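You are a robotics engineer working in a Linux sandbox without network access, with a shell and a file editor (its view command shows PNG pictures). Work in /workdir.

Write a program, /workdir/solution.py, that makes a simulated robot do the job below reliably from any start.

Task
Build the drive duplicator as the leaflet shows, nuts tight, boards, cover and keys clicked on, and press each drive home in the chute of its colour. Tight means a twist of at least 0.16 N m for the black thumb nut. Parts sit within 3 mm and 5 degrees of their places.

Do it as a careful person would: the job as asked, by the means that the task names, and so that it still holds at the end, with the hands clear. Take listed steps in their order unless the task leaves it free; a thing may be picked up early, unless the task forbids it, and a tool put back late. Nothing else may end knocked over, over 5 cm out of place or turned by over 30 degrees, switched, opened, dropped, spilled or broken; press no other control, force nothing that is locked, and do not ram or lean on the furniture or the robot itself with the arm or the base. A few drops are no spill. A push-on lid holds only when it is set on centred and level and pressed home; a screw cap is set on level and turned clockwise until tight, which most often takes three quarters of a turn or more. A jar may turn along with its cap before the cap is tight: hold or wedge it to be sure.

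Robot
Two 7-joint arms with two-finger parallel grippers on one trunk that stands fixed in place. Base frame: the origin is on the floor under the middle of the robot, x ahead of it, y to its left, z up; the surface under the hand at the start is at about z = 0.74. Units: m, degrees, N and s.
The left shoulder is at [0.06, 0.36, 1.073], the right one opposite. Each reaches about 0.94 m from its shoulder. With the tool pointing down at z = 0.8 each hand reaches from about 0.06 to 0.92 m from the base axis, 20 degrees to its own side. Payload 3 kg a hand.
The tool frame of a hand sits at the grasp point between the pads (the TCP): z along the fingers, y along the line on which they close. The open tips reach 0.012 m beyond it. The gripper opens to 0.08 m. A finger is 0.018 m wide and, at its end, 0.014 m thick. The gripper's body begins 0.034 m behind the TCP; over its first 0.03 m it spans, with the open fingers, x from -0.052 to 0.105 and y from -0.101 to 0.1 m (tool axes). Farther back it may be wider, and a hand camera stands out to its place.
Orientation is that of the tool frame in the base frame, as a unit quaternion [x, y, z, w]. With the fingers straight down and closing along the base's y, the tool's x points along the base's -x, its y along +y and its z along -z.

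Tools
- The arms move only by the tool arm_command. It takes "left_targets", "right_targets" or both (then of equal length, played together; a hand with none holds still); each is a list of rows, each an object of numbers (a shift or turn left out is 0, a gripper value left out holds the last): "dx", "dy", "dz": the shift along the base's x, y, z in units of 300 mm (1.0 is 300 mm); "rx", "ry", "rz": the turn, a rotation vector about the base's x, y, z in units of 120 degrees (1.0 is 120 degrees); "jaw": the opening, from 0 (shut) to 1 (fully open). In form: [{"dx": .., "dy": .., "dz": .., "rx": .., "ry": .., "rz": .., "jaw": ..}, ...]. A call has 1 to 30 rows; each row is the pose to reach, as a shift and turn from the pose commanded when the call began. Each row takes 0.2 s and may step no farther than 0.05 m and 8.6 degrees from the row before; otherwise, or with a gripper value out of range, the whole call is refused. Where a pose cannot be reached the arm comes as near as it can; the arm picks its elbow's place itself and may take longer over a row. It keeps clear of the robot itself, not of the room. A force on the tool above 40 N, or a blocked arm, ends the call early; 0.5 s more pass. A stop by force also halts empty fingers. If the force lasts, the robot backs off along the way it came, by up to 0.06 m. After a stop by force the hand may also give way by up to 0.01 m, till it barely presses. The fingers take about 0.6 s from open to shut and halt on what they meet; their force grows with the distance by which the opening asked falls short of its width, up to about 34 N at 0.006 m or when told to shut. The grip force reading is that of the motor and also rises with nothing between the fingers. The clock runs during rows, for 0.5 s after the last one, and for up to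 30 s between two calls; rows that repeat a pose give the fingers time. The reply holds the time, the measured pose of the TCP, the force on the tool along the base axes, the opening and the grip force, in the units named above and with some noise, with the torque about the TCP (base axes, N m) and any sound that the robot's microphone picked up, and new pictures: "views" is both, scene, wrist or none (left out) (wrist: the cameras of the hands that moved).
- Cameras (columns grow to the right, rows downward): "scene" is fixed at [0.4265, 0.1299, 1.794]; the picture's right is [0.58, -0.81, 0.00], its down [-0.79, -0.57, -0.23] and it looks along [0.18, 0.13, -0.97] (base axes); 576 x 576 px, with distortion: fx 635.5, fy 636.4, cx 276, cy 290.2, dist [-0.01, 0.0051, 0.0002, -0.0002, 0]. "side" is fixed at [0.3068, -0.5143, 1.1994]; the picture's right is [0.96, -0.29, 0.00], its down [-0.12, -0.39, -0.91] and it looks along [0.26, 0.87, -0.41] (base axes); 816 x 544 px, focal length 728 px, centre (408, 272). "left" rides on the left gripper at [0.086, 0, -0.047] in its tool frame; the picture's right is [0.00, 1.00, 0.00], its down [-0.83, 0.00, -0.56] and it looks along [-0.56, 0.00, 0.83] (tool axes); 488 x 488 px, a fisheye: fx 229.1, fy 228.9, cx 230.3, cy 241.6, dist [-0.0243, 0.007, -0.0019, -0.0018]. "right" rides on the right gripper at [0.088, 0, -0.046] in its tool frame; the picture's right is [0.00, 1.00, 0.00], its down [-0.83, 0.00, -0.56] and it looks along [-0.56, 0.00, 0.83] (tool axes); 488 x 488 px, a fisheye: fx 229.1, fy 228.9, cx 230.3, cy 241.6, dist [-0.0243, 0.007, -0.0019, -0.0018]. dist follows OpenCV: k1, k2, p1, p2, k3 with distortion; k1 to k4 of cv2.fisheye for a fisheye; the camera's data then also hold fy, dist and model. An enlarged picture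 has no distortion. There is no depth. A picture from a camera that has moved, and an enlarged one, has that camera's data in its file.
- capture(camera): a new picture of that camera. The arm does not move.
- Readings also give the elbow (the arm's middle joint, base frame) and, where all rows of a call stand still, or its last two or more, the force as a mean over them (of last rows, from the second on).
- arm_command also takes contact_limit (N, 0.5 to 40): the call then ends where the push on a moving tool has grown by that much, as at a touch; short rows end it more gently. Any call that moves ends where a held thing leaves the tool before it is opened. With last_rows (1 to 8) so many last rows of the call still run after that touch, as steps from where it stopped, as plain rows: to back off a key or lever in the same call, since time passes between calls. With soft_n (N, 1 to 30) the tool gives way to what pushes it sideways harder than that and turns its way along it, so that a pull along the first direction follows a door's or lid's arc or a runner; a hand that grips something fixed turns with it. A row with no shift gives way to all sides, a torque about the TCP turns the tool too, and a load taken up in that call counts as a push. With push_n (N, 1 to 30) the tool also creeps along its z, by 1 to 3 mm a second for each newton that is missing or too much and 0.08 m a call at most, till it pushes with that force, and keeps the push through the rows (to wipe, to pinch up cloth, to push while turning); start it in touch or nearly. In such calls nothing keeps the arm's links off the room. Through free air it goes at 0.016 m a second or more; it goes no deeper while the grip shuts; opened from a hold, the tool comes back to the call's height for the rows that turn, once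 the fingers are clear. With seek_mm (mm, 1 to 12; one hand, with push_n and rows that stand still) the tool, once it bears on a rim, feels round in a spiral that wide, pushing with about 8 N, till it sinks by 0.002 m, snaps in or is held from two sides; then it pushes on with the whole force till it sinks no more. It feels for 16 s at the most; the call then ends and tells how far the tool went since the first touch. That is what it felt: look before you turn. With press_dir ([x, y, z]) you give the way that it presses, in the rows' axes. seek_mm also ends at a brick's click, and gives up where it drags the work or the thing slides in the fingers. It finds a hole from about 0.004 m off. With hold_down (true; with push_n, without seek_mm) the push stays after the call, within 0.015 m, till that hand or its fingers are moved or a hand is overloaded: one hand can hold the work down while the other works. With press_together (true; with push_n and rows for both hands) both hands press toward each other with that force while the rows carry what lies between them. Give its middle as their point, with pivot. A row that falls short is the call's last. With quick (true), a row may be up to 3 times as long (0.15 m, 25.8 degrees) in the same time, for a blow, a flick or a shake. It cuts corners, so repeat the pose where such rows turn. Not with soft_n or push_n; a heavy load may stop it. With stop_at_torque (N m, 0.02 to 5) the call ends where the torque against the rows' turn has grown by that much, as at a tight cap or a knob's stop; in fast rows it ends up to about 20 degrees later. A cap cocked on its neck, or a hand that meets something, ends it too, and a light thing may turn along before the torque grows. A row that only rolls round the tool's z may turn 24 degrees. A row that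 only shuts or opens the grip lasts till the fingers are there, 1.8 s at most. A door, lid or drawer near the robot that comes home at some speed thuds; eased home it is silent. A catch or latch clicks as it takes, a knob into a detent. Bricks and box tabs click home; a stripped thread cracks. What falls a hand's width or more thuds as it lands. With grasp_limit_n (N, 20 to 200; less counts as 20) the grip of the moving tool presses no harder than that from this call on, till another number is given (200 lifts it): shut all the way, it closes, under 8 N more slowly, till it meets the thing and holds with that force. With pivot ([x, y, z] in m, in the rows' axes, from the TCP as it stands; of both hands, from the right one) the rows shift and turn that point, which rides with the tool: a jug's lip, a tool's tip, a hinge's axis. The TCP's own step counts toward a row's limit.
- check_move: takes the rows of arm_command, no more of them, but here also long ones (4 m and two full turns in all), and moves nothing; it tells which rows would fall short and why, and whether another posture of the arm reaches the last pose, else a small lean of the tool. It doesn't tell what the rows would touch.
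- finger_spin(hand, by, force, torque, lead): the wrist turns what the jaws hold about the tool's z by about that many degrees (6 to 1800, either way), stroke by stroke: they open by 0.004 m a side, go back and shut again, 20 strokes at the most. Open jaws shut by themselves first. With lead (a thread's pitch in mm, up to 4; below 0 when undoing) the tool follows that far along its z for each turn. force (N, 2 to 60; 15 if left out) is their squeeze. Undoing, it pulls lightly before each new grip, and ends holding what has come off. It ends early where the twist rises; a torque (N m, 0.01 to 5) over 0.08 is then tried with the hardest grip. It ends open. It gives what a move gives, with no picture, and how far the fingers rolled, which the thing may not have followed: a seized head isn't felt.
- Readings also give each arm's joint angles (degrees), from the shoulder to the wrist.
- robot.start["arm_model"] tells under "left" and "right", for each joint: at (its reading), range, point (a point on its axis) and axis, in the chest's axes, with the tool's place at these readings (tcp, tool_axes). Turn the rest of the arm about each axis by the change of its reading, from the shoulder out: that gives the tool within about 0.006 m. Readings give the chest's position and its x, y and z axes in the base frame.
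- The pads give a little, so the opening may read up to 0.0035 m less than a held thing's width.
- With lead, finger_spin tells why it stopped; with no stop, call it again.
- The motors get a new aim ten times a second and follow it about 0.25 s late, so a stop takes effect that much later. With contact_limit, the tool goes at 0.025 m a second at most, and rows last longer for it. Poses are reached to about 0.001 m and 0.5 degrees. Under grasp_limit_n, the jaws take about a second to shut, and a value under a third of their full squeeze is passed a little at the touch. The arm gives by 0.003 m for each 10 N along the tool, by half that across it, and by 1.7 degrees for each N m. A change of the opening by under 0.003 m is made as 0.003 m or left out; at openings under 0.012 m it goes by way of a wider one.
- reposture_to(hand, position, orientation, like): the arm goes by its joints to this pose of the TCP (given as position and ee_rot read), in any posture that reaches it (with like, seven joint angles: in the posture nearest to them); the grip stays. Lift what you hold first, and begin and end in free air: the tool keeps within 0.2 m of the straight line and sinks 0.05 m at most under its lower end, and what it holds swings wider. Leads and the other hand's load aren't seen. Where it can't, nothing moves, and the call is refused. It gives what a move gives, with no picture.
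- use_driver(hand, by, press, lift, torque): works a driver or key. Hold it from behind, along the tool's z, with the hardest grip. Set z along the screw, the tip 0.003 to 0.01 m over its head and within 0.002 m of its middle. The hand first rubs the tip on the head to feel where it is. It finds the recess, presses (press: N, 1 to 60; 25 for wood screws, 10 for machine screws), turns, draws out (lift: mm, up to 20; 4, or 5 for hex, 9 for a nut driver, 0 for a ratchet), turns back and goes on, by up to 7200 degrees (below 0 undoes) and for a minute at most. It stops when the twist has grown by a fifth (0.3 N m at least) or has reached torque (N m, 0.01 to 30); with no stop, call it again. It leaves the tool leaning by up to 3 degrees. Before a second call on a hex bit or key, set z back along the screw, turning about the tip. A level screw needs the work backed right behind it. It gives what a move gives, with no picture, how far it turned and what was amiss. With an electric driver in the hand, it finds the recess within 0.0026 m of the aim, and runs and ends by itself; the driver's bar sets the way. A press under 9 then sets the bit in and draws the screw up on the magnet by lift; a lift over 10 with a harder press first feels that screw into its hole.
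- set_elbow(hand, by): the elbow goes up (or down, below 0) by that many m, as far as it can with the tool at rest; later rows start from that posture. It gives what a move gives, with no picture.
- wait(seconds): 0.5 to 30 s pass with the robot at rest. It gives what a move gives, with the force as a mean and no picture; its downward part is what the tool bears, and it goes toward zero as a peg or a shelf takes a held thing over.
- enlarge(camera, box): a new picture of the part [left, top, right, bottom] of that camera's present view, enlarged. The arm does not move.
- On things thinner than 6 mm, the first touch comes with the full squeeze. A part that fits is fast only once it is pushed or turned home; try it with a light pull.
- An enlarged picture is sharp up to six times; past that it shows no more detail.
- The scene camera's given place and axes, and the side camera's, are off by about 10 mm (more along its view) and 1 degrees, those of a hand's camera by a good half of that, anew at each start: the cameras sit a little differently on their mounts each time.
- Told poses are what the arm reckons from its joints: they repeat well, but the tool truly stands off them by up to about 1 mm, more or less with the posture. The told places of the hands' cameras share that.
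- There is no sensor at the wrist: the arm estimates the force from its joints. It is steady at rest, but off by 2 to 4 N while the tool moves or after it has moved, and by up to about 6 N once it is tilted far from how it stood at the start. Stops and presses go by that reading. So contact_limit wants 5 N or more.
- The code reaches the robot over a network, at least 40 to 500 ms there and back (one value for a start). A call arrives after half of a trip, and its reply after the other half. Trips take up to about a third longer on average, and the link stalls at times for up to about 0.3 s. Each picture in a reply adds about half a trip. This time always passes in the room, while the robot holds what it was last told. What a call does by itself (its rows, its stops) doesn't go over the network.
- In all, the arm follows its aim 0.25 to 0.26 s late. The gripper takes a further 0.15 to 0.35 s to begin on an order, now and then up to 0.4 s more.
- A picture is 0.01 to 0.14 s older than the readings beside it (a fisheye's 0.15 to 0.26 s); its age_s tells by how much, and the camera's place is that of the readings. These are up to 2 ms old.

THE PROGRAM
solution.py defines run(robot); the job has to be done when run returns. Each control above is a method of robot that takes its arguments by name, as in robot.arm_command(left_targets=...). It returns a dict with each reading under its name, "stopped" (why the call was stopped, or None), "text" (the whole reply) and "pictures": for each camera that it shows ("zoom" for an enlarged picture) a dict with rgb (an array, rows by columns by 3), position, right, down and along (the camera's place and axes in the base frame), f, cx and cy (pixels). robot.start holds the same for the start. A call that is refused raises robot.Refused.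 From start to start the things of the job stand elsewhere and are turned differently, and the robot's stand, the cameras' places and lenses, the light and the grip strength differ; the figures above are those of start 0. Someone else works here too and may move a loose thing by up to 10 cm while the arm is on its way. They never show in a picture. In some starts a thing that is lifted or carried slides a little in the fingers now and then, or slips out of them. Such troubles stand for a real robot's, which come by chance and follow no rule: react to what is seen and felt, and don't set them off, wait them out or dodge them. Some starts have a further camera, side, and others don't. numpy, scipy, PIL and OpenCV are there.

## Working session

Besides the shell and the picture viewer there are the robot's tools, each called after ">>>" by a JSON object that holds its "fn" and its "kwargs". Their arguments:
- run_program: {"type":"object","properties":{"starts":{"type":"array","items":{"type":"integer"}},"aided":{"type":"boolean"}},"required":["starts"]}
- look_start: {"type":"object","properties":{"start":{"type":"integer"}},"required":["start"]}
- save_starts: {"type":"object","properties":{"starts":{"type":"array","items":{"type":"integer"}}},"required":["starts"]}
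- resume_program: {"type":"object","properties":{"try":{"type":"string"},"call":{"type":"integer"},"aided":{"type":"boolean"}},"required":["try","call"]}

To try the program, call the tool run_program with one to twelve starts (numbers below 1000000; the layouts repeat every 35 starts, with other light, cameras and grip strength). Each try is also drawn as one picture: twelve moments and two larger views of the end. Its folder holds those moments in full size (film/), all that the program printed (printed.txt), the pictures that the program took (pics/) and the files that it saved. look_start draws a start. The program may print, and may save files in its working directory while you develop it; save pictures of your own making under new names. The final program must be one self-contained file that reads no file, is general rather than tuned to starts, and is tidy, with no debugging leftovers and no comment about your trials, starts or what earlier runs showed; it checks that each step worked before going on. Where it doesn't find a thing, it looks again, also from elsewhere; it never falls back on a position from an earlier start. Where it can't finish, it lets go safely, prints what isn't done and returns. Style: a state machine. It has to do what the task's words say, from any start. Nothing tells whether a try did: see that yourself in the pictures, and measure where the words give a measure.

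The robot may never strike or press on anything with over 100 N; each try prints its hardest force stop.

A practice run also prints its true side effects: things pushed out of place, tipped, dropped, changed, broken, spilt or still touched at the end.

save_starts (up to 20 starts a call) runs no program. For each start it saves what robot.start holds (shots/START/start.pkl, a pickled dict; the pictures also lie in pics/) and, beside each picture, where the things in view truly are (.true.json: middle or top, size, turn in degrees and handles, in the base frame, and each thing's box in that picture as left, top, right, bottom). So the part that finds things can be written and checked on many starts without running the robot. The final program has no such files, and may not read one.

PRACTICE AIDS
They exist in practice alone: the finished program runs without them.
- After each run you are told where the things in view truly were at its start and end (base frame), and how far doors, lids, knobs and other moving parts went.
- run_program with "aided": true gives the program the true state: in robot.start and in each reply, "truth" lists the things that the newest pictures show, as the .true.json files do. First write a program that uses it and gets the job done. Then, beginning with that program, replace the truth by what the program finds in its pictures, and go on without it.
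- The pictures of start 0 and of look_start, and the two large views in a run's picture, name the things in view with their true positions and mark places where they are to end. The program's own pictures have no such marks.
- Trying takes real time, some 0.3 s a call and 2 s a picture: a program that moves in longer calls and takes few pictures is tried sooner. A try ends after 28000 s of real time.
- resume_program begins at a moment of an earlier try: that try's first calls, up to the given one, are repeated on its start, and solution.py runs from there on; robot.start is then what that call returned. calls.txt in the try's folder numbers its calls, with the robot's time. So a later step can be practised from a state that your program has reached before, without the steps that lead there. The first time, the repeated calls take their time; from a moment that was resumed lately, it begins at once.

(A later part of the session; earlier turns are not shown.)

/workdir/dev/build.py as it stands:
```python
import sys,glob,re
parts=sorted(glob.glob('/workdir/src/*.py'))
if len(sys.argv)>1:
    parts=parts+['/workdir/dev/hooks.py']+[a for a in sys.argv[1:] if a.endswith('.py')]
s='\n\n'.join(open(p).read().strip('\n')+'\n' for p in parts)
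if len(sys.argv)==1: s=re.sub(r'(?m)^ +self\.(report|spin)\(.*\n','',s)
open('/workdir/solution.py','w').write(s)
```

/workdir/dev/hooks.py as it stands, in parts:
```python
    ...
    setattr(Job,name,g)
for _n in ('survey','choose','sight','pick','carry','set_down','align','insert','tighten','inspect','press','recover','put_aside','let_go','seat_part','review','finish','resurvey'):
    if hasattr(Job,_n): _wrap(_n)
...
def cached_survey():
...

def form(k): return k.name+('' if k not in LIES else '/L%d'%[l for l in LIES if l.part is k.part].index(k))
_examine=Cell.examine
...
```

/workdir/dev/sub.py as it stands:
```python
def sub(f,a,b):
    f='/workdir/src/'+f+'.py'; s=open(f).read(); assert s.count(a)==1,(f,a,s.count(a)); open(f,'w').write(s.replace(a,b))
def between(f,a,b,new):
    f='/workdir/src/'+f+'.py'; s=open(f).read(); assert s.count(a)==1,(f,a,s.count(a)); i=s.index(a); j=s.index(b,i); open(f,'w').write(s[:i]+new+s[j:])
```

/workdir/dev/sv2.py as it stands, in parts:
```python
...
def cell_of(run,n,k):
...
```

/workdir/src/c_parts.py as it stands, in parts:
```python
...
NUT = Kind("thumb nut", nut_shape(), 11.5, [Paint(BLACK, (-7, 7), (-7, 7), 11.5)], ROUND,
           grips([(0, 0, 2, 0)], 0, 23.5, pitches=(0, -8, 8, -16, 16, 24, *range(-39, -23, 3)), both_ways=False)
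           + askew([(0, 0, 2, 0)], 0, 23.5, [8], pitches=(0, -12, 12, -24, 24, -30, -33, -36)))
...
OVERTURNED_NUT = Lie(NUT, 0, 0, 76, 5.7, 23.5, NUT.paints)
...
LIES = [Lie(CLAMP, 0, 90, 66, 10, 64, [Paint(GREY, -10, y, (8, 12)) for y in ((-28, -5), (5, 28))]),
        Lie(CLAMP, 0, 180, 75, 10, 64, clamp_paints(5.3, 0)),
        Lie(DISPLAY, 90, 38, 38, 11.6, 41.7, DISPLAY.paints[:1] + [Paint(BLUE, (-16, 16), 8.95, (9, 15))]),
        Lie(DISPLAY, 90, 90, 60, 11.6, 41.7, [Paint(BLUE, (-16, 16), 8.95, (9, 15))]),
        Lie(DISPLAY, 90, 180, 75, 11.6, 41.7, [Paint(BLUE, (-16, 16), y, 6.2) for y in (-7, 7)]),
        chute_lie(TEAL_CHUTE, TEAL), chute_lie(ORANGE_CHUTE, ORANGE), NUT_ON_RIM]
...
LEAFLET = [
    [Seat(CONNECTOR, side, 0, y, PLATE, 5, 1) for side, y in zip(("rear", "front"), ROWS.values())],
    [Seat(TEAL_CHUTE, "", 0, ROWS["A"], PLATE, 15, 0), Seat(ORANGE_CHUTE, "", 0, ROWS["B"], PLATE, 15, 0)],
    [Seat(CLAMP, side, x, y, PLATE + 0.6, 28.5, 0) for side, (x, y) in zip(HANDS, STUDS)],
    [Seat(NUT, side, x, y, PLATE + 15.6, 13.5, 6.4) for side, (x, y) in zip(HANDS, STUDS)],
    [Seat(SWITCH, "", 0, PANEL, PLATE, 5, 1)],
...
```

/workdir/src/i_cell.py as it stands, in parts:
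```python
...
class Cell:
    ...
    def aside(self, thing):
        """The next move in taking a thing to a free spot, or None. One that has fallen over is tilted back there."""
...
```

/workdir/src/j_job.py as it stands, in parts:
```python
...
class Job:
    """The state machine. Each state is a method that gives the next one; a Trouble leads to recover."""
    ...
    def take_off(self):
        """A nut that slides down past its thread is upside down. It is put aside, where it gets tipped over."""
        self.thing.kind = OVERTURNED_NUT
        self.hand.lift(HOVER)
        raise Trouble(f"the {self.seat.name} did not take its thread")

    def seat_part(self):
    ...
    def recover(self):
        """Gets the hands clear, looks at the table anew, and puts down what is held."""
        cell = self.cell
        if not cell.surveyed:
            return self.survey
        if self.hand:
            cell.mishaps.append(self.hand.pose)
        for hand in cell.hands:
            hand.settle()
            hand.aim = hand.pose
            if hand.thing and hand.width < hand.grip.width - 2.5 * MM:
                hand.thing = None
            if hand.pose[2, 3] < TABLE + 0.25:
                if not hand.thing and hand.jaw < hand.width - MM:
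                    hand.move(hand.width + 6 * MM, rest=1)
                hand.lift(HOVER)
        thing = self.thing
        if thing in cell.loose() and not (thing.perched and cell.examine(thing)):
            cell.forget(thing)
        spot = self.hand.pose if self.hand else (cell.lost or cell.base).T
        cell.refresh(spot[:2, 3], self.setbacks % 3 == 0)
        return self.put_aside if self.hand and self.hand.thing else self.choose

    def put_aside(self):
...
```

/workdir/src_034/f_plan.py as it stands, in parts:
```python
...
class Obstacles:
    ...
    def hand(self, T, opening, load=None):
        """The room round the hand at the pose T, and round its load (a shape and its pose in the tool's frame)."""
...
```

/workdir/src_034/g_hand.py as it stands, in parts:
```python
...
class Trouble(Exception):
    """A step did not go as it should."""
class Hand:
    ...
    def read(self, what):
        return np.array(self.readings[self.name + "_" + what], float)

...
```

```bash
cd /workdir; cat > /tmp/ed6.py <<'EOF'
exec(open('/workdir/dev/sub.py').read())
sub('j_job','''        raise Trouble(f"the {self.seat.name} did not take its thread")
''','''        return self.put_aside
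''')
s=open('/workdir/dev/hooks.py').read()
s=s.replace("def form(k): return k.name+('' if k not in LIES","def form(k): return k.name+('/O' if k is OVERTURNED_NUT else '' if k not in LIES").replace("'seat_part','review'","'seat_part','take_off','review'")
open('/workdir/dev/hooks.py','w').write(s)
EOF
python3 /tmp/ed6.py; cat > dev/e19.py <<'EOF'
cached_survey()
LEAFLET[:]=[LEAFLET[2],LEAFLET[3]]
_sv=Job.survey
def survey(self):
    n=_sv(self)
    for t in self.cell.things:
        if t.kind is NUT: t.kind=OVERTURNED_NUT
    return n
Job.survey=survey
EOF
cat > dev/t81.py <<'EOF'
exec(open("/workdir/dev/sv2.py").read())
for n in (23,4):
  cell,_=cell_of(37,n,1)
  for t in cell.things:
    if t.kind is NUT:
        t.kind=OVERTURNED_NUT; t0=time.time(); p=cell.aside(t); print(n,t.T[:2,3].round(2),len(t.kind.grips),p and (p.hand.name,round(p.cost,1),p.grip.T[:3,2].round(2),(p.grip.T[:3,3]*1e3).round(1),p.goal[2,2].round(2),p.goal[:2,3].round(2)),'%.0fs'%(time.time()-t0))
EOF
python3 dev/t81.py;  python3 dev/build.py dev/e19.py
```

```text
23 [ 0.68 -0.02] 230 ('left', np.float64(6.0), array([-0.45,  0.  , -0.89]), array([ 5.1, -0. , 15.8]), np.float64(0.24), array([0.46, 0.13])) 26s
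23 [0.71 0.28] 230 ('left', np.float64(6.1), array([-0.45,  0.  , -0.89]), array([ 5.1, -0. , 15.8]), np.float64(0.24), array([0.46, 0.13])) 15s
4 [ 0.61 -0.08] 230 ('right', np.float64(6.1), array([-0.45,  0.  , -0.89]), array([ 5.1, -0. , 15.8]), np.float64(0.24), array([0.44, 0.12])) 24s
4 [0.41 0.02] 230 ('left', np.float64(6.0), array([-0.45,  0.  , -0.89]), array([ 5.1, -0. , 15.8]), np.float64(0.24), array([0.44, 0.13])) 18s
```

>>> {"fn": "run_program", "kwargs": {"starts": [23,6,13,22], "aided": true}}

```text
start 23: the program ran to its end; ended at 2390 s after 1677 calls; force stops 0; side effects: none; picture: runs/038_start23/film.png
truly, at the start (base frame, m): duplicator base middle [0.67, 0.129, 0.759], turned -87.0 degrees; orange drive chute middle [0.799, 0.151, 0.766], turned -95.0 degrees; teal drive chute middle [0.868, 0.187, 0.766], turned 85.0 degrees; clamp bar middle [0.87, 0.322, 0.747], turned 99.0 degrees; clamp bar middle [0.536, 0.178, 0.747], turned -88.0 degrees; connector board middle [0.538, 0.072, 0.747], turned -110.0 degrees; target drive middle [0.78, -0.169, 0.817], turned -94.0 degrees; connector board middle [0.544, -0.112, 0.747], turned -74.0 degrees; source drive middle [0.832, -0.172, 0.817], turned -94.0 degrees; black thumb nut middle [0.71, 0.274, 0.746], turned 66.0 degrees; black thumb nut middle [0.68, -0.02, 0.746], turned -5.0 degrees; switch board middle [0.507, 0.384, 0.751], turned -43.0 degrees; display module middle [0.75, 0.328, 0.748], turned -12.0 degrees; switch cover middle [0.866, 0.429, 0.748], turned -92.0 degrees; white key cap middle [0.493, 0.301, 0.746], turned 133.0 degrees; red key cap middle [0.683, 0.374, 0.746], turned 169.0 degrees
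truly, at the end (base frame, m): duplicator base middle [0.671, 0.129, 0.759], turned -86.0 degrees; orange drive chute middle [0.799, 0.151, 0.766], turned -95.0 degrees; teal drive chute middle [0.868, 0.187, 0.766], turned 85.0 degrees; clamp bar middle [0.704, 0.042, 0.757], turned -86.0 degrees; clamp bar middle [0.692, 0.218, 0.757], turned -86.0 degrees; connector board middle [0.494, 0.139, 0.747], turned -180.0 degrees; target drive middle [0.78, -0.169, 0.817], turned -94.0 degrees; connector board middle [0.544, -0.112, 0.747], turned -74.0 degrees; source drive middle [0.832, -0.172, 0.817], turned -94.0 degrees; black thumb nut middle [0.704, 0.043, 0.771], turned -34.0 degrees; black thumb nut middle [0.692, 0.218, 0.771], turned 45.0 degrees; switch board middle [0.507, 0.384, 0.751], turned -43.0 degrees; display module middle [0.75, 0.328, 0.748], turned -12.0 degrees; switch cover middle [0.866, 0.429, 0.748], turned -92.0 degrees; white key cap middle [0.493, 0.301, 0.746], turned 133.0 degrees; red key cap middle [0.683, 0.374, 0.746], turned 169.0 degrees

start 6: the program ran to its end; ended at 1843 s after 1191 calls; force stops 0; side effects: none; picture: runs/038_start6/film.png
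truly, at the start (base frame, m): duplicator base middle [0.591, 0.118, 0.759], turned -95.0 degrees; orange drive chute middle [0.727, 0.111, 0.766], turned -83.0 degrees; teal drive chute middle [0.81, 0.119, 0.766], turned -79.0 degrees; clamp bar middle [0.814, 0.363, 0.747], turned -174.0 degrees; clamp bar middle [0.705, 0.265, 0.747], turned -75.0 degrees; connector board middle [0.564, -0.118, 0.747], turned 61.0 degrees; target drive middle [0.742, -0.098, 0.817], turned -94.0 degrees; connector board middle [0.439, 0.091, 0.747], turned -44.0 degrees; source drive middle [0.793, -0.102, 0.817], turned -94.0 degrees; black thumb nut middle [0.461, 0.017, 0.746], turned -126.0 degrees; black thumb nut middle [0.664, -0.144, 0.746], turned 114.0 degrees; switch board middle [0.385, 0.37, 0.751], turned -1.0 degrees; display module middle [0.745, 0.325, 0.748], turned -94.0 degrees; switch cover middle [0.572, 0.325, 0.748], turned 93.0 degrees; white key cap middle [0.638, -0.074, 0.746], turned 5.0 degrees; red key cap middle [0.416, 0.254, 0.746], turned -48.0 degrees
truly, at the end (base frame, m): duplicator base middle [0.59, 0.118, 0.759], turned -95.0 degrees; orange drive chute middle [0.727, 0.111, 0.766], turned -83.0 degrees; teal drive chute middle [0.81, 0.119, 0.766], turned -79.0 degrees; clamp bar middle [0.625, 0.203, 0.757], turned 85.0 degrees; clamp bar middle [0.61, 0.028, 0.757], turned -95.0 degrees; connector board middle [0.564, -0.118, 0.747], turned 61.0 degrees; target drive middle [0.742, -0.098, 0.817], turned -94.0 degrees; connector board middle [0.439, 0.091, 0.747], turned -44.0 degrees; source drive middle [0.793, -0.102, 0.817], turned -94.0 degrees; black thumb nut middle [0.625, 0.204, 0.771], turned -40.0 degrees; black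 thumb nut middle [0.61, 0.028, 0.771], turned -25.0 degrees; switch board middle [0.385, 0.37, 0.751], turned -1.0 degrees; display module middle [0.745, 0.325, 0.748], turned -94.0 degrees; switch cover middle [0.572, 0.325, 0.748], turned 93.0 degrees; white key cap middle [0.638, -0.074, 0.746], turned 5.0 degrees; red key cap middle [0.416, 0.254, 0.746], turned -48.0 degrees

start 13: the program ran to its end; ended at 1877 s after 1197 calls; force stops 0; side effects: none; picture: runs/038_start13/film.png
truly, at the start (base frame, m): duplicator base middle [0.63, 0.149, 0.759], turned -87.0 degrees; orange drive chute middle [0.763, 0.108, 0.766], turned -92.0 degrees; teal drive chute middle [0.824, 0.151, 0.766], turned -89.0 degrees; clamp bar middle [0.775, 0.366, 0.747], turned -15.0 degrees; clamp bar middle [0.654, 0.549, 0.747], turned 49.0 degrees; connector board middle [0.443, 0.004, 0.747], turned -8.0 degrees; target drive middle [0.722, -0.132, 0.817], turned -73.0 degrees; connector board middle [0.607, -0.12, 0.747], turned 18.0 degrees; source drive middle [0.772, -0.117, 0.817], turned -73.0 degrees; black thumb nut middle [0.526, -0.026, 0.746], turned -148.0 degrees; black thumb nut middle [0.515, 0.183, 0.746], turned 148.0 degrees; switch board middle [0.497, 0.406, 0.751], turned -114.0 degrees; display module middle [0.72, 0.338, 0.748], turned -83.0 degrees; switch cover middle [0.605, 0.418, 0.748], turned -78.0 degrees; white key cap middle [0.45, 0.243, 0.746], turned -99.0 degrees; red key cap middle [0.446, 0.168, 0.746], turned 160.0 degrees
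truly, at the end (base frame, m): duplicator base middle [0.63, 0.149, 0.759], turned -87.0 degrees; orange drive chute middle [0.763, 0.108, 0.766], turned -92.0 degrees; teal drive chute middle [0.824, 0.151, 0.766], turned -89.0 degrees; clamp bar middle [0.652, 0.238, 0.757], turned -87.0 degrees; clamp bar middle [0.663, 0.063, 0.757], turned 94.0 degrees; connector board middle [0.443, 0.004, 0.747], turned -8.0 degrees; target drive middle [0.722, -0.132, 0.817], turned -73.0 degrees; connector board middle [0.607, -0.12, 0.747], turned 18.0 degrees; source drive middle [0.772, -0.117, 0.817], turned -73.0 degrees; black thumb nut middle [0.652, 0.239, 0.771], turned -26.0 degrees; black thumb nut middle [0.663, 0.063, 0.771], turned -78.0 degrees; switch board middle [0.497, 0.406, 0.751], turned -114.0 degrees; display module middle [0.72, 0.338, 0.748], turned -83.0 degrees; switch cover middle [0.605, 0.418, 0.748], turned -78.0 degrees; white key cap middle [0.45, 0.243, 0.746], turned -99.0 degrees; red key cap middle [0.446, 0.168, 0.746], turned 160.0 degrees

start 22: the program ran to its end; ended at 1874 s after 1176 calls; force stops 0; side effects: none; picture: runs/038_start22/film.png
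truly, at the start (base frame, m): duplicator base middle [0.444, 0.168, 0.759], turned -173.0 degrees; orange drive chute middle [0.75, 0.15, 0.766], turned -82.0 degrees; teal drive chute middle [0.83, 0.166, 0.766], turned -92.0 degrees; clamp bar middle [0.602, 0.229, 0.747], turned -16.0 degrees; clamp bar middle [0.749, 0.333, 0.747], turned -119.0 degrees; connector board middle [0.499, -0.044, 0.747], turned 78.0 degrees; target drive middle [0.762, -0.029, 0.817], turned -102.0 degrees; connector board middle [0.677, 0.17, 0.747], turned 79.0 degrees; source drive middle [0.813, -0.04, 0.817], turned -102.0 degrees; black thumb nut middle [0.595, 0.088, 0.746], turned -21.0 degrees; black thumb nut middle [0.615, 0.032, 0.746], turned 15.0 degrees; switch board middle [0.413, 0.444, 0.751], turned 18.0 degrees; display module middle [0.759, 0.472, 0.748], turned 1.0 degrees; switch cover middle [0.557, 0.409, 0.748], turned 52.0 degrees; white key cap middle [0.653, 0.304, 0.746], turned -152.0 degrees; red key cap middle [0.416, 0.308, 0.746], turned -8.0 degrees
truly, at the end (base frame, m): duplicator base middle [0.443, 0.168, 0.759], turned -173.0 degrees; orange drive chute middle [0.75, 0.15, 0.766], turned -82.0 degrees; teal drive chute middle [0.83, 0.166, 0.766], turned -92.0 degrees; clamp bar middle [0.534, 0.153, 0.757], turned -172.0 degrees; clamp bar middle [0.359, 0.13, 0.757], turned -173.0 degrees; connector board middle [0.499, -0.044, 0.747], turned 78.0 degrees; target drive middle [0.762, -0.029, 0.817], turned -102.0 degrees; connector board middle [0.677, 0.17, 0.747], turned 79.0 degrees; source drive middle [0.813, -0.04, 0.817], turned -102.0 degrees; black thumb nut middle [0.533, 0.152, 0.771], turned 107.0 degrees; black thumb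 nut middle [0.359, 0.13, 0.771], turned 112.0 degrees; switch board middle [0.413, 0.444, 0.751], turned 18.0 degrees; display module middle [0.759, 0.472, 0.748], turned 1.0 degrees; switch cover middle [0.557, 0.409, 0.748], turned 52.0 degrees; white key cap middle [0.653, 0.304, 0.746], turned -152.0 degrees; red key cap middle [0.416, 0.308, 0.746], turned -8.0 degrees
```

```bash
cd /workdir; for s in 23 6; do echo "--- $s"; grep -E '^!!|^==|^  touch|spin (39|4.|5.) |early' runs/038_start$s/log.txt | grep -v "^!! leads\|TROUBLE in set_down\|after recover" | sed -E 's/true-est.*foot/foot/; s/ w [0-9.]+ at.*askew/ askew/' | cut -c1-130; done;  for s in 13 22; do echo "--- $s"; grep -E '^!!|^  touch|spin (39|4.|5.) |early' runs/038_start$s/log.txt | grep -v "^!! leads\|TROUBLE in set_down\|after recover" | sed -E 's/true-est.*foot/foot/' | cut -c1-130; done
```

```text
--- 23
!! wall 0.548 clutter 5175
== clamp bar -> left clamp bar left cost 0.40 askew 0 call 5 pic 0 t 7
  touch -0.31 foot10.0 inB [-87.8  25.6  10. ] y0.0
== clamp bar -> spot left cost 20.41 askew 20 call 29 pic 6 t 36
== clamp bar -> right clamp bar right cost 0.41 askew 0 call 50 pic 9 t 61
  touch -1.43 foot10.0 inB [88.6 27.4 10. ] y0.0
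== thumb nut/O -> spot left cost 6.16 askew 0 call 84 pic 19 t 131
!! examine thumb nut/L0 [480. 118.] 41 -> True thumb nut/L0 z1.1 t0 y-132  true [(90, 137.0, 12)] 19s
== thumb nut/O -> spot left cost 6.79 askew 0 call 152 pic 44 t 238
!! examine thumb nut/L0 [509. 184.] 66 -> True thumb nut/L0 z0.2 t0 y-90  true [(90, 0.0, 12)] 19s
== thumb nut/L0 -> spot right cost 0.74 askew 0 call 218 pic 69 t 323
!! examine cover [475. 127.] 151 -> False cover z0.0 t0 y180  true [] 26s
!! examine thumb nut/L0 [ 586. -362.] 154 -> False thumb nut/L0 z0.0 t0 y-94  true [] 18s
!! examine cover [864. 431.] 157 -> True cover z-0.2 t0 y-92  true [] 15s
!! examine thumb nut [474. 125.] 160 -> True thumb nut z1.2 t0 y1  true [] 15s
== thumb nut -> right thumb nut right cost 0.33 askew 0 call 408 pic 163 t 630
  touch -6.60 foot26.0 inB [87.6 27.5 26. ] y72.0
== thumb nut/L0 -> spot right cost 0.74 askew 0 call 445 pic 171 t 672
!! examine thumb nut [513. 183.] 193 -> True thumb nut z1.0 t0 y1  true [] 16s
== thumb nut -> right thumb nut right cost 0.34 askew 0 call 507 pic 196 t 735
  touch -6.57  
== thumb nut/O -> spot right cost 6.21 askew 0 call 543 pic 204 t 801
!! TROUBLE in carry : the right arm stopped on its way: stopped (right hand): the held thing left the tool; the commanded pose is 
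!! examine thumb nut/L0 [586.  88.] 225 -> True thumb nut/L0 z0.2 t0 y20  true [] 16s
== thumb nut/O -> spot right cost 6.21 askew 0 call 600 pic 228 t 899
!! examine thumb nut/L0 [471. 124.] 310 -> True thumb nut/L0 z0.8 t0 y-45  true [(90, -136.0, 12)] 27s
== thumb nut/L0 -> spot right cost 0.66 askew 0 call 747 pic 313 t 1120
!! examine thumb nut [475. 123.] 335 -> True thumb nut z1.1 t0 y3  true [(0, -133.0, 6)] 18s
== thumb nut -> right thumb nut right cost 0.33 askew 0 call 815 pic 338 t 1195
  touch -0.52 foot32.0 inB [88.6 27.4 32. ] y35.0
  spin early stops []
  spin 39 False [-87.0, 44.0]
  spin 40 False [-87.0, -23.0]
  spin 41 True [-87.0, -30.0]
  spin 42 True [-87.0, -33.0]
  spin 43 False [-87.0, -35.0]
  spin 44 False [-87.0, -35.0]
  spin 45 True [-87.0, -35.0]
  spin 46 True [-87.0, -35.0]
  spin 47 True [-87.0, -35.0]
  spin 48 True [-87.0, -35.0]
== thumb nut/L0 -> spot left cost 15.11 askew 0 call 1012 pic 347 t 1543
!! TROUBLE in pick : the fingers met something on their way down to the thumb nut
!! examine thumb nut/L0 [587.  86.] 368 -> True thumb nut/L0 z0.5 t0 y19  true [(90, 109.0, 12)] 19s
== connector board -> spot right cost 0.28 askew 0 call 1073 pic 371 t 1648
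== thumb nut/L0 -> spot left cost 34.40 askew 39 call 1092 pic 373 t 1717
!! TROUBLE in pick : the fingers met something on their way down to the thumb nut
!! examine thumb nut/L0 [587.  85.] 394 -> True thumb nut/L0 z0.6 t0 y19  true [(90, 109.0, 12)] 22s
== thumb nut/L0 -> spot right cost 34.08 askew 39 call 1153 pic 397 t 1838
== thumb nut/L0 -> spot left cost 0.53 askew 0 call 1174 pic 400 t 1884
!! examine thumb nut [493.  59.] 482 -> True thumb nut z0.7 t0 y-4  true [] 25s
== thumb nut -> left thumb nut left cost 0.31 askew 0 call 1322 pic 485 t 2059
  touch -5.73 foot26.0 inB [-88.2  28.2  26. ] y-104.0
== thumb nut/O -> spot left cost 5.97 askew 0 call 1358 pic 493 t 2116
!! examine thumb nut/L0 [500.  58.] 515 -> True thumb nut/L0 z0.4 t0 y135  true [(90, 45.0, 12)] 15s
== thumb nut/L0 -> spot left cost 0.51 askew 0 call 1422 pic 518 t 2189
!! examine thumb nut [498.  63.] 540 -> True thumb nut z0.7 t0 y3  true [(0, 78.0, 6)] 18s
== thumb nut -> left thumb nut left cost 0.31 askew 0 call 1490 pic 543 t 2257
  touch 0.05 foot32.0 inB [-88.3  27.2  32. ] y114.0
  spin early stops [8, 12]
  spin 39 False [-86.0, -180.0]
  spin 40 False [-86.0, 112.0]
  spin 41 True [-86.0, 52.0]
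  spin 42 True [-86.0, 61.0]
  spin 43 False [-86.0, 45.0]
  spin 44 True [-86.0, 45.0]
  spin 45 True [-86.0, 45.0]
--- 6
!! wall 0.546 clutter 7624
== clamp bar -> right clamp bar left cost 0.38 askew 0 call 6 pic 0 t 8
  touch -0.98 foot10.0 inB [88.  26.8 10. ] y-1.0
== clamp bar -> left clamp bar left cost 0.41 askew 0 call 34 pic 7 t 44
  touch 0.00 foot10.0 inB [-86.7  27.5  10. ] y179.0
== thumb nut/O -> spot right cost 8.12 askew 0 call 59 pic 13 t 90
!! examine thumb nut/L0 [450. 176.] 35 -> True thumb nut/L0 z0.6 t0 y-1  true [(90, -90.0, 12)] 20s
== thumb nut/O -> spot right cost 6.17 askew 0 call 130 pic 38 t 215
!! examine thumb nut/L0 [372. 184.] 60 -> True thumb nut/L0 z-0.1 t0 y-44  true [(90, -135.0, 12)] 26s
== thumb nut/L0 -> spot left cost 0.88 askew 0 call 202 pic 63 t 315
!! examine thumb nut [454. 181.] 145 -> True thumb nut z1.2 t0 y-0  true [] 34s
== thumb nut -> right thumb nut right cost 0.30 askew 0 call 346 pic 148 t 562
  touch -5.87 foot26.0 inB [88.1 25.8 26. ] y-19.0
== thumb nut/L0 -> spot right cost 0.70 askew 0 call 377 pic 153 t 606
!! examine thumb nut [367. 182.] 175 -> True thumb nut z-0.2 t0 y4  true [] 21s
== thumb nut -> right thumb nut right cost 0.30 askew 0 call 443 pic 178 t 676
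  touch -6.07  
== thumb nut/O -> spot left cost 10.32 askew 0 call 469 pic 183 t 736
!! examine thumb nut/L0 [453. 179.] 205 -> True thumb nut/L0 z0.5 t0 y45  true [] 18s
== thumb nut/O -> spot right cost 6.09 askew 0 call 537 pic 208 t 838
!! examine thumb nut/L0 [371. 182.] 290 -> True thumb nut/L0 z-0.6 t0 y-45  true [(90, 45.0, 12)] 28s
== thumb nut/L0 -> spot right cost 0.98 askew 0 call 683 pic 293 t 1037
!! examine thumb nut [466. 180.] 315 -> True thumb nut z1.0 t0 y-3  true [(0, 74.0, 6)] 18s
== thumb nut -> right thumb nut right cost 0.30 askew 0 call 749 pic 318 t 1122
  touch -0.06 foot32.0 inB [88.1 25.8 32. ] y57.0
  spin early stops []
  spin 39 False [-96.0, 63.0]
  spin 40 False [-96.0, -5.0]
  spin 41 True [-96.0, -16.0]
  spin 42 True [-96.0, -22.0]
  spin 43 True [-96.0, -25.0]
  spin 44 True [-96.0, -25.0]
== thumb nut/L0 -> spot right cost 1.05 askew 0 call 924 pic 324 t 1436
!! examine thumb nut/L0 [424. 121.] 346 -> False thumb nut/L0 z-0.0 t0 y54  true [] 21s
!! examine thumb nut/L0 [237. 129.] 349 -> False thumb nut/L0 z-0.1 t0 y102  true [] 19s
!! examine thumb nut [455. 183.] 352 -> True thumb nut z1.0 t0 y-3  true [(0, -163.0, 6)] 19s
== thumb nut -> left thumb nut left cost 0.48 askew 0 call 1019 pic 355 t 1549
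  touch -0.05 foot32.0 inB [-87.7  27.5  32. ] y42.0
  spin early stops []
  spin 39 False [85.0, 37.0]
  spin 40 False [84.0, -26.0]
  spin 41 True [85.0, -39.0]
  spin 42 True [85.0, -40.0]
  spin 43 True [85.0, -40.0]
  spin 44 True [85.0, -40.0]
--- 13
!! wall 0.596 clutter 6821
  touch -0.96 foot10.0 inB [-87.7  26.6  10. ] y0.0
  touch -1.47 foot10.0 inB [87.6 28.5 10. ] y-179.0
!! examine thumb nut/L0 [498. 117.] 38 -> True thumb nut/L0 z0.5 t0 y89  true [(90, 179.0, 12)] 22s
!! examine thumb nut/L0 [371. 157.] 63 -> True thumb nut/L0 z0.5 t0 y94  true [(90, 3.0, 12)] 25s
!! examine thumb nut [494. 120.] 148 -> True thumb nut z1.5 t0 y-1  true [(180, -165.0, 6)] 31s
  touch -6.15 foot26.0 inB [87.6 28.5 26. ] y26.0
!! examine thumb nut [496. 197.] 178 -> True thumb nut z1.5 t0 y-1  true [(180, 24.0, 6)] 21s
  touch -6.74 foot25.0 inB [87.6 28.5 25. ] y-143.0
!! examine thumb nut/L0 [ 750. -132.] 208 -> False thumb nut/L0 z0.1 t0 y47  true [] 18s
!! examine thumb nut/L0 [499. 118.] 211 -> True thumb nut/L0 z0.3 t0 y89  true [(90, 180.0, 12)] 20s
!! examine thumb nut/L0 [370. 162.] 296 -> True thumb nut/L0 z0.3 t0 y-90  true [(90, 0.0, 12)] 25s
!! examine thumb nut [494. 118.] 321 -> True thumb nut z1.5 t0 y1  true [(0, 165.0, 6)] 19s
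  touch -0.44 foot32.0 inB [87.6 27.5 32. ] y-6.0
  spin early stops []
  spin 39 False [94.0, 12.0]
  spin 40 False [94.0, -55.0]
  spin 41 True [94.0, -77.0]
  spin 42 False [94.0, -78.0]
  spin 43 True [94.0, -78.0]
  spin 44 True [94.0, -78.0]
  spin 45 True [94.0, -78.0]
!! examine thumb nut [492. 125.] 352 -> True thumb nut z1.4 t0 y-2  true [(0, 94.0, 6)] 19s
  touch -0.08 foot32.0 inB [-88.8  25.7  32. ] y46.0
  spin early stops [3, 7, 8, 18]
  spin 39 False [-87.0, 127.0]
  spin 40 False [-87.0, 60.0]
  spin 41 False [-87.0, -2.0]
  spin 42 True [-87.0, -8.0]
  spin 43 True [-87.0, -26.0]
  spin 44 True [-87.0, -26.0]
  spin 45 True [-87.0, -26.0]
--- 22
!! wall 0.594 clutter 6552
  touch -0.50 foot10.0 inB [-87.5  25.9  10. ] y1.0
  touch 28.51 foot39.0 inB [90.  27.2 39. ] y0.0
!! examine thumb nut/L0 [432.  20.] 40 -> True thumb nut/L0 z0.5 t0 y89  true [(90, -1.0, 12)] 25s
!! examine thumb nut/L0 [568.  39.] 65 -> True thumb nut/L0 z0.0 t0 y91  true [(90, -179.0, 12)] 25s
!! examine thumb nut [456.  41.] 150 -> True thumb nut z0.7 t0 y-2  true [(180, 166.0, 6)] 31s
  touch -6.57 foot26.0 inB [89.  27.4 26. ] y-92.0
!! examine thumb nut [573.  34.] 180 -> True thumb nut z0.8 t0 y-4  true [] 24s
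  touch -6.45  
!! examine thumb nut/L0 [432.  19.] 210 -> True thumb nut/L0 z0.9 t0 y87  true [] 21s
!! examine thumb nut/L0 [576.  39.] 295 -> True thumb nut/L0 z0.4 t1 y90  true [(90, 0.0, 12)] 27s
!! examine thumb nut [458.  45.] 320 -> True thumb nut z0.7 t0 y-3  true [(0, 167.0, 6)] 23s
  touch -0.53 foot32.0 inB [88.  27.5 32. ] y-91.0
  spin early stops []
  spin 39 False [-173.0, -123.0]
  spin 40 False [-173.0, 169.0]
  spin 41 True [-173.0, 114.0]
  spin 42 True [-173.0, 112.0]
  spin 43 True [-173.0, 112.0]
  spin 44 True [-173.0, 112.0]
!! examine thumb nut [570.  42.] 351 -> True thumb nut z0.8 t0 y4  true [(0, 80.0, 6)] 21s
  touch -1.09 foot32.0 inB [-88.4  27.   32. ] y-96.0
  spin early stops []
  spin 39 False [-172.0, -170.0]
  spin 40 False [-172.0, 122.0]
  spin 41 True [-172.0, 112.0]
  spin 42 True [-172.0, 112.0]
  spin 43 True [-172.0, 107.0]
  spin 44 True [-172.0, 107.0]
```

```bash
cd /workdir
cp -r src src_038; python3 dev/build.py dev/e0.py; python3 -c "import ast;ast.parse(open('solution.py').read())"; cat dev/e0.py; df -h /workdir | tail -1; du -sh runs
```

```text
/dev/vda        252G   14G   68G  17% /
12G	runs
```

>>> {"fn": "run_program", "kwargs": {"starts": [70,75,93,65,69,87,97], "aided": true}}

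```text
start 70: the program ran to its end; ended at 1795 s after 1441 calls; force stops 0; side effects: none; picture: runs/039_start70/film.png
truly, at the start (base frame, m): duplicator base middle [0.637, 0.275, 0.759], turned -87.0 degrees; orange drive chute middle [0.751, 0.283, 0.766], turned -90.0 degrees; teal drive chute middle [0.825, 0.225, 0.766], turned -85.0 degrees; clamp bar middle [0.414, 0.524, 0.747], turned 52.0 degrees; clamp bar middle [0.467, 0.417, 0.747], turned 78.0 degrees; connector board middle [0.458, 0.033, 0.747], turned 11.0 degrees; target drive middle [0.674, 0.072, 0.817], turned -119.0 degrees; connector board middle [0.565, -0.017, 0.747], turned -179.0 degrees; source drive middle [0.719, 0.047, 0.817], turned -119.0 degrees; black thumb nut middle [0.832, 0.089, 0.746], turned -109.0 degrees; black thumb nut middle [0.453, 0.143, 0.746], turned 93.0 degrees; switch board middle [0.844, 0.598, 0.751], turned 48.0 degrees; display module middle [0.449, 0.277, 0.748], turned 18.0 degrees; switch cover middle [0.596, 0.556, 0.748], turned 84.0 degrees; white key cap middle [0.529, 0.225, 0.746], turned 67.0 degrees; red key cap middle [0.688, 0.42, 0.746], turned -158.0 degrees
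truly, at the end (base frame, m): duplicator base middle [0.634, 0.275, 0.759], turned -87.0 degrees; orange drive chute middle [0.639, 0.275, 0.776], turned -88.0 degrees; teal drive chute middle [0.683, 0.277, 0.776], turned 93.0 degrees; clamp bar middle [0.665, 0.189, 0.758], turned 93.0 degrees; clamp bar middle [0.658, 0.364, 0.758], turned -87.0 degrees; connector board middle [0.683, 0.277, 0.757], turned -87.0 degrees; target drive middle [0.639, 0.275, 0.832], turned -88.0 degrees; connector board middle [0.639, 0.275, 0.757], turned -87.0 degrees; source drive middle [0.683, 0.277, 0.832], turned -87.0 degrees; black thumb nut middle [0.657, 0.364, 0.772], turned 93.0 degrees; black thumb nut middle [0.665, 0.188, 0.772], turned 157.0 degrees; switch board middle [0.587, 0.273, 0.761], turned -87.0 degrees; display module middle [0.586, 0.307, 0.767], turned 93.0 degrees; switch cover middle [0.587, 0.273, 0.758], turned -87.0 degrees; white key cap middle [0.587, 0.271, 0.773], turned -81.0 degrees; red key cap middle [0.589, 0.247, 0.773], turned 144.0 degrees

start 75: the program ran to its end; ended at 1718 s after 1325 calls; force stops 0; side effects: none; picture: runs/039_start75/film.png
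truly, at the start (base frame, m): duplicator base middle [0.641, 0.149, 0.759], turned -90.0 degrees; orange drive chute middle [0.762, 0.149, 0.766], turned -94.0 degrees; teal drive chute middle [0.823, 0.151, 0.766], turned -90.0 degrees; clamp bar middle [0.585, 0.337, 0.747], turned 101.0 degrees; clamp bar middle [0.846, 0.517, 0.747], turned 85.0 degrees; connector board middle [0.402, 0.13, 0.747], turned -132.0 degrees; target drive middle [0.706, -0.034, 0.817], turned -89.0 degrees; connector board middle [0.539, -0.049, 0.747], turned 62.0 degrees; source drive middle [0.758, -0.033, 0.817], turned -89.0 degrees; black thumb nut middle [0.574, -0.128, 0.746], turned 127.0 degrees; black thumb nut middle [0.453, -0.03, 0.746], turned -180.0 degrees; switch board middle [0.582, 0.442, 0.751], turned 90.0 degrees; display module middle [0.414, 0.444, 0.748], turned -133.0 degrees; switch cover middle [0.434, 0.289, 0.748], turned -142.0 degrees; white key cap middle [0.737, 0.421, 0.746], turned -175.0 degrees; red key cap middle [0.524, 0.447, 0.746], turned 87.0 degrees
truly, at the end (base frame, m): duplicator base middle [0.639, 0.149, 0.759], turned -89.0 degrees; orange drive chute middle [0.644, 0.149, 0.776], turned -89.0 degrees; teal drive chute middle [0.688, 0.149, 0.776], turned -89.0 degrees; clamp bar middle [0.666, 0.237, 0.758], turned 91.0 degrees; clamp bar middle [0.668, 0.062, 0.758], turned -90.0 degrees; connector board middle [0.644, 0.149, 0.757], turned -89.0 degrees; target drive middle [0.644, 0.149, 0.832], turned -89.0 degrees; connector board middle [0.688, 0.15, 0.757], turned -89.0 degrees; source drive middle [0.688, 0.15, 0.832], turned -89.0 degrees; black thumb nut middle [0.667, 0.061, 0.772], turned 28.0 degrees; black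 thumb nut middle [0.665, 0.237, 0.772], turned -179.0 degrees; switch board middle [0.592, 0.149, 0.761], turned -89.0 degrees; display module middle [0.592, 0.183, 0.767], turned 90.0 degrees; switch cover middle [0.592, 0.149, 0.758], turned -89.0 degrees; white key cap middle [0.592, 0.147, 0.773], turned 65.0 degrees; red key cap middle [0.593, 0.123, 0.773], turned 48.0 degrees

start 93: the program ran to its end; ended at 2061 s after 1402 calls; force stops 0; side effects: none; picture: runs/039_start93/film.png
truly, at the start (base frame, m): duplicator base middle [0.67, 0.129, 0.759], turned -87.0 degrees; orange drive chute middle [0.799, 0.151, 0.766], turned -95.0 degrees; teal drive chute middle [0.868, 0.187, 0.766], turned 85.0 degrees; clamp bar middle [0.871, 0.322, 0.747], turned 99.0 degrees; clamp bar middle [0.536, 0.178, 0.747], turned -88.0 degrees; connector board middle [0.538, 0.071, 0.747], turned -110.0 degrees; target drive middle [0.78, -0.169, 0.817], turned -94.0 degrees; connector board middle [0.544, -0.112, 0.747], turned -74.0 degrees; source drive middle [0.831, -0.173, 0.817], turned -94.0 degrees; black thumb nut middle [0.71, 0.274, 0.746], turned 66.0 degrees; black thumb nut middle [0.68, -0.02, 0.746], turned -5.0 degrees; switch board middle [0.507, 0.384, 0.751], turned -43.0 degrees; display module middle [0.75, 0.327, 0.748], turned -12.0 degrees; switch cover middle [0.866, 0.428, 0.748], turned -92.0 degrees; white key cap middle [0.493, 0.3, 0.746], turned 133.0 degrees; red key cap middle [0.683, 0.374, 0.746], turned 168.0 degrees
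truly, at the end (base frame, m): duplicator base middle [0.668, 0.129, 0.759], turned -87.0 degrees; orange drive chute middle [0.673, 0.129, 0.776], turned -86.0 degrees; teal drive chute middle [0.717, 0.131, 0.776], turned 93.0 degrees; clamp bar middle [0.7, 0.043, 0.758], turned -87.0 degrees; clamp bar middle [0.69, 0.217, 0.758], turned -87.0 degrees; connector board middle [0.717, 0.131, 0.757], turned -86.0 degrees; target drive middle [0.673, 0.129, 0.832], turned -87.0 degrees; connector board middle [0.673, 0.129, 0.757], turned -87.0 degrees; source drive middle [0.717, 0.131, 0.832], turned -87.0 degrees; black thumb nut middle [0.69, 0.218, 0.772], turned -125.0 degrees; black thumb nut middle [0.7, 0.042, 0.772], turned -177.0 degrees; switch board middle [0.621, 0.126, 0.761], turned -87.0 degrees; display module middle [0.619, 0.16, 0.767], turned -86.0 degrees; switch cover middle [0.621, 0.126, 0.758], turned -87.0 degrees; white key cap middle [0.622, 0.124, 0.773], turned -79.0 degrees; red key cap middle [0.623, 0.1, 0.773], turned 69.0 degrees

start 65: the program ran to its end; ended at 1858 s after 1045 calls; force stops 0; side effects: none; picture: runs/039_start65/film.png
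truly, at the start (base frame, m): duplicator base middle [0.671, 0.093, 0.759], turned -93.0 degrees; orange drive chute middle [0.799, 0.058, 0.766], turned 98.0 degrees; teal drive chute middle [0.883, 0.079, 0.766], turned -93.0 degrees; clamp bar middle [0.859, 0.235, 0.747], turned 106.0 degrees; clamp bar middle [0.728, 0.275, 0.747], turned -65.0 degrees; connector board middle [0.518, -0.178, 0.747], turned 38.0 degrees; target drive middle [0.804, -0.16, 0.817], turned -81.0 degrees; connector board middle [0.487, -0.015, 0.747], turned -142.0 degrees; source drive middle [0.855, -0.152, 0.817], turned -81.0 degrees; black thumb nut middle [0.628, -0.101, 0.746], turned 155.0 degrees; black thumb nut middle [0.708, -0.136, 0.746], turned 163.0 degrees; switch board middle [0.57, 0.317, 0.751], turned 175.0 degrees; display module middle [0.601, 0.411, 0.748], turned 94.0 degrees; switch cover middle [0.462, 0.137, 0.748], turned 50.0 degrees; white key cap middle [0.614, -0.052, 0.746], turned 122.0 degrees; red key cap middle [0.813, 0.394, 0.746], turned -70.0 degrees
truly, at the end (base frame, m): duplicator base middle [0.671, 0.094, 0.759], turned -93.0 degrees; orange drive chute middle [0.676, 0.094, 0.776], turned 86.0 degrees; teal drive chute middle [0.72, 0.09, 0.776], turned -94.0 degrees; clamp bar middle [0.693, 0.004, 0.758], turned -94.0 degrees; clamp bar middle [0.704, 0.18, 0.758], turned -93.0 degrees; connector board middle [0.72, 0.091, 0.757], turned -94.0 degrees; target drive middle [0.676, 0.093, 0.832], turned -93.0 degrees; connector board middle [0.676, 0.093, 0.757], turned -93.0 degrees; source drive middle [0.72, 0.091, 0.833], turned -93.0 degrees; black thumb nut middle [0.693, 0.004, 0.772], turned 12.0 degrees; black thumb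 nut middle [0.703, 0.18, 0.772], turned 132.0 degrees; switch board middle [0.624, 0.096, 0.761], turned -93.0 degrees; display module middle [0.626, 0.13, 0.767], turned 87.0 degrees; switch cover middle [0.624, 0.096, 0.758], turned -93.0 degrees; white key cap middle [0.624, 0.094, 0.773], turned -173.0 degrees; red key cap middle [0.622, 0.07, 0.773], turned -33.0 degrees

start 69: the program ran to its end; ended at 1581 s after 1089 calls; force stops 0; side effects: none; picture: runs/039_start69/film.png
truly, at the start (base frame, m): duplicator base middle [0.628, 0.158, 0.759], turned -96.0 degrees; orange drive chute middle [0.754, 0.153, 0.766], turned -88.0 degrees; teal drive chute middle [0.831, 0.129, 0.766], turned 90.0 degrees; clamp bar middle [0.552, 0.355, 0.747], turned 127.0 degrees; clamp bar middle [0.46, 0.269, 0.747], turned -102.0 degrees; connector board middle [0.498, -0.019, 0.747], turned 6.0 degrees; target drive middle [0.748, -0.082, 0.817], turned -54.0 degrees; connector board middle [0.458, 0.152, 0.747], turned -138.0 degrees; source drive middle [0.79, -0.051, 0.817], turned -54.0 degrees; black thumb nut middle [0.575, -0.031, 0.746], turned -84.0 degrees; black thumb nut middle [0.526, -0.079, 0.746], turned 80.0 degrees; switch board middle [0.523, 0.501, 0.751], turned 122.0 degrees; display module middle [0.843, 0.49, 0.748], turned 38.0 degrees; switch cover middle [0.664, 0.541, 0.748], turned 165.0 degrees; white key cap middle [0.701, 0.4, 0.746], turned 61.0 degrees; red key cap middle [0.812, 0.38, 0.746], turned 22.0 degrees
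truly, at the end (base frame, m): duplicator base middle [0.628, 0.158, 0.759], turned -96.0 degrees; orange drive chute middle [0.633, 0.157, 0.776], turned -96.0 degrees; teal drive chute middle [0.676, 0.152, 0.776], turned 84.0 degrees; clamp bar middle [0.664, 0.242, 0.758], turned 85.0 degrees; clamp bar middle [0.645, 0.068, 0.758], turned -97.0 degrees; connector board middle [0.633, 0.157, 0.757], turned -96.0 degrees; target drive middle [0.633, 0.157, 0.832], turned -96.0 degrees; connector board middle [0.676, 0.152, 0.757], turned -96.0 degrees; source drive middle [0.676, 0.152, 0.832], turned -96.0 degrees; black thumb nut middle [0.645, 0.067, 0.772], turned -76.0 degrees; black thumb nut middle [0.664, 0.242, 0.772], turned 71.0 degrees; switch board middle [0.581, 0.163, 0.761], turned -96.0 degrees; display module middle [0.584, 0.196, 0.767], turned 84.0 degrees; switch cover middle [0.581, 0.163, 0.758], turned -96.0 degrees; white key cap middle [0.581, 0.161, 0.773], turned 82.0 degrees; red key cap middle [0.578, 0.137, 0.773], turned 7.0 degrees

start 87: the program ran to its end; ended at 2865 s after 1990 calls; force stops 1, the hardest at 112 N; side effects: none; picture: runs/039_start87/film.png
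truly, at the start (base frame, m): duplicator base middle [0.648, 0.172, 0.759], turned -90.0 degrees; orange drive chute middle [0.787, 0.132, 0.766], turned -85.0 degrees; teal drive chute middle [0.875, 0.246, 0.766], turned 87.0 degrees; clamp bar middle [0.588, 0.342, 0.747], turned -56.0 degrees; clamp bar middle [0.918, 0.463, 0.747], turned 3.0 degrees; connector board middle [0.557, -0.036, 0.747], turned -98.0 degrees; target drive middle [0.78, -0.077, 0.817], turned -67.0 degrees; connector board middle [0.428, -0.047, 0.747], turned -123.0 degrees; source drive middle [0.828, -0.057, 0.817], turned -67.0 degrees; black thumb nut middle [0.509, 0.101, 0.746], turned -75.0 degrees; black thumb nut middle [0.917, -0.149, 0.746], turned -128.0 degrees; switch board middle [0.782, 0.35, 0.751], turned -52.0 degrees; display module middle [0.447, 0.23, 0.748], turned 43.0 degrees; switch cover middle [0.669, 0.367, 0.748], turned -81.0 degrees; white key cap middle [0.798, 0.497, 0.746], turned 80.0 degrees; red key cap middle [0.848, 0.513, 0.746], turned 12.0 degrees
truly, at the end (base frame, m): duplicator base middle [0.649, 0.173, 0.759], turned -91.0 degrees; orange drive chute middle [0.654, 0.173, 0.776], turned -91.0 degrees; teal drive chute middle [0.698, 0.172, 0.776], turned 89.0 degrees; clamp bar middle [0.677, 0.26, 0.758], turned -91.0 degrees; clamp bar middle [0.674, 0.084, 0.758], turned 88.0 degrees; connector board middle [0.654, 0.173, 0.757], turned -91.0 degrees; target drive middle [0.654, 0.173, 0.832], turned -91.0 degrees; connector board middle [0.698, 0.172, 0.757], turned -91.0 degrees; source drive middle [0.698, 0.172, 0.832], turned -91.0 degrees; black thumb nut middle [0.677, 0.26, 0.772], turned 136.0 degrees; black thumb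 nut middle [0.674, 0.084, 0.772], turned 155.0 degrees; switch board middle [0.602, 0.174, 0.761], turned -90.0 degrees; display module middle [0.602, 0.208, 0.767], turned 89.0 degrees; switch cover middle [0.602, 0.174, 0.758], turned -91.0 degrees; white key cap middle [0.602, 0.172, 0.773], turned -73.0 degrees; red key cap middle [0.602, 0.148, 0.773], turned -140.0 degrees

start 97: the program ran to its end; ended at 1399 s after 1083 calls; force stops 1, the hardest at 40 N; side effects: none; picture: runs/039_start97/film.png
truly, at the start (base frame, m): duplicator base middle [0.629, 0.169, 0.759], turned -94.0 degrees; orange drive chute middle [0.758, 0.116, 0.766], turned -85.0 degrees; teal drive chute middle [0.836, 0.19, 0.766], turned -88.0 degrees; clamp bar middle [0.689, 0.34, 0.747], turned -122.0 degrees; clamp bar middle [0.776, 0.444, 0.747], turned -22.0 degrees; connector board middle [0.476, 0.008, 0.747], turned -162.0 degrees; target drive middle [0.728, -0.073, 0.817], turned -114.0 degrees; connector board middle [0.592, -0.034, 0.747], turned 101.0 degrees; source drive middle [0.775, -0.095, 0.817], turned -114.0 degrees; black thumb nut middle [0.892, -0.076, 0.746], turned 152.0 degrees; black thumb nut middle [0.498, 0.117, 0.746], turned 3.0 degrees; switch board middle [0.433, 0.386, 0.751], turned 77.0 degrees; display module middle [0.489, 0.264, 0.748], turned -29.0 degrees; switch cover middle [0.605, 0.409, 0.748], turned -95.0 degrees; white key cap middle [0.58, 0.305, 0.746], turned -36.0 degrees; red key cap middle [0.566, 0.55, 0.746], turned 141.0 degrees
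truly, at the end (base frame, m): duplicator base middle [0.63, 0.169, 0.759], turned -95.0 degrees; orange drive chute middle [0.635, 0.169, 0.776], turned -95.0 degrees; teal drive chute middle [0.679, 0.165, 0.776], turned -95.0 degrees; clamp bar middle [0.664, 0.254, 0.758], turned 85.0 degrees; clamp bar middle [0.65, 0.079, 0.758], turned -96.0 degrees; connector board middle [0.635, 0.169, 0.757], turned -95.0 degrees; target drive middle [0.635, 0.169, 0.832], turned -95.0 degrees; connector board middle [0.679, 0.165, 0.757], turned -95.0 degrees; source drive middle [0.679, 0.165, 0.832], turned -95.0 degrees; black thumb nut middle [0.664, 0.255, 0.772], turned -92.0 degrees; black thumb nut middle [0.649, 0.079, 0.772], turned 3.0 degrees; switch board middle [0.583, 0.173, 0.761], turned -95.0 degrees; display module middle [0.586, 0.207, 0.767], turned -95.0 degrees; switch cover middle [0.583, 0.173, 0.758], turned -95.0 degrees; white key cap middle [0.583, 0.171, 0.773], turned -52.0 degrees; red key cap middle [0.581, 0.147, 0.773], turned -117.0 degrees
```

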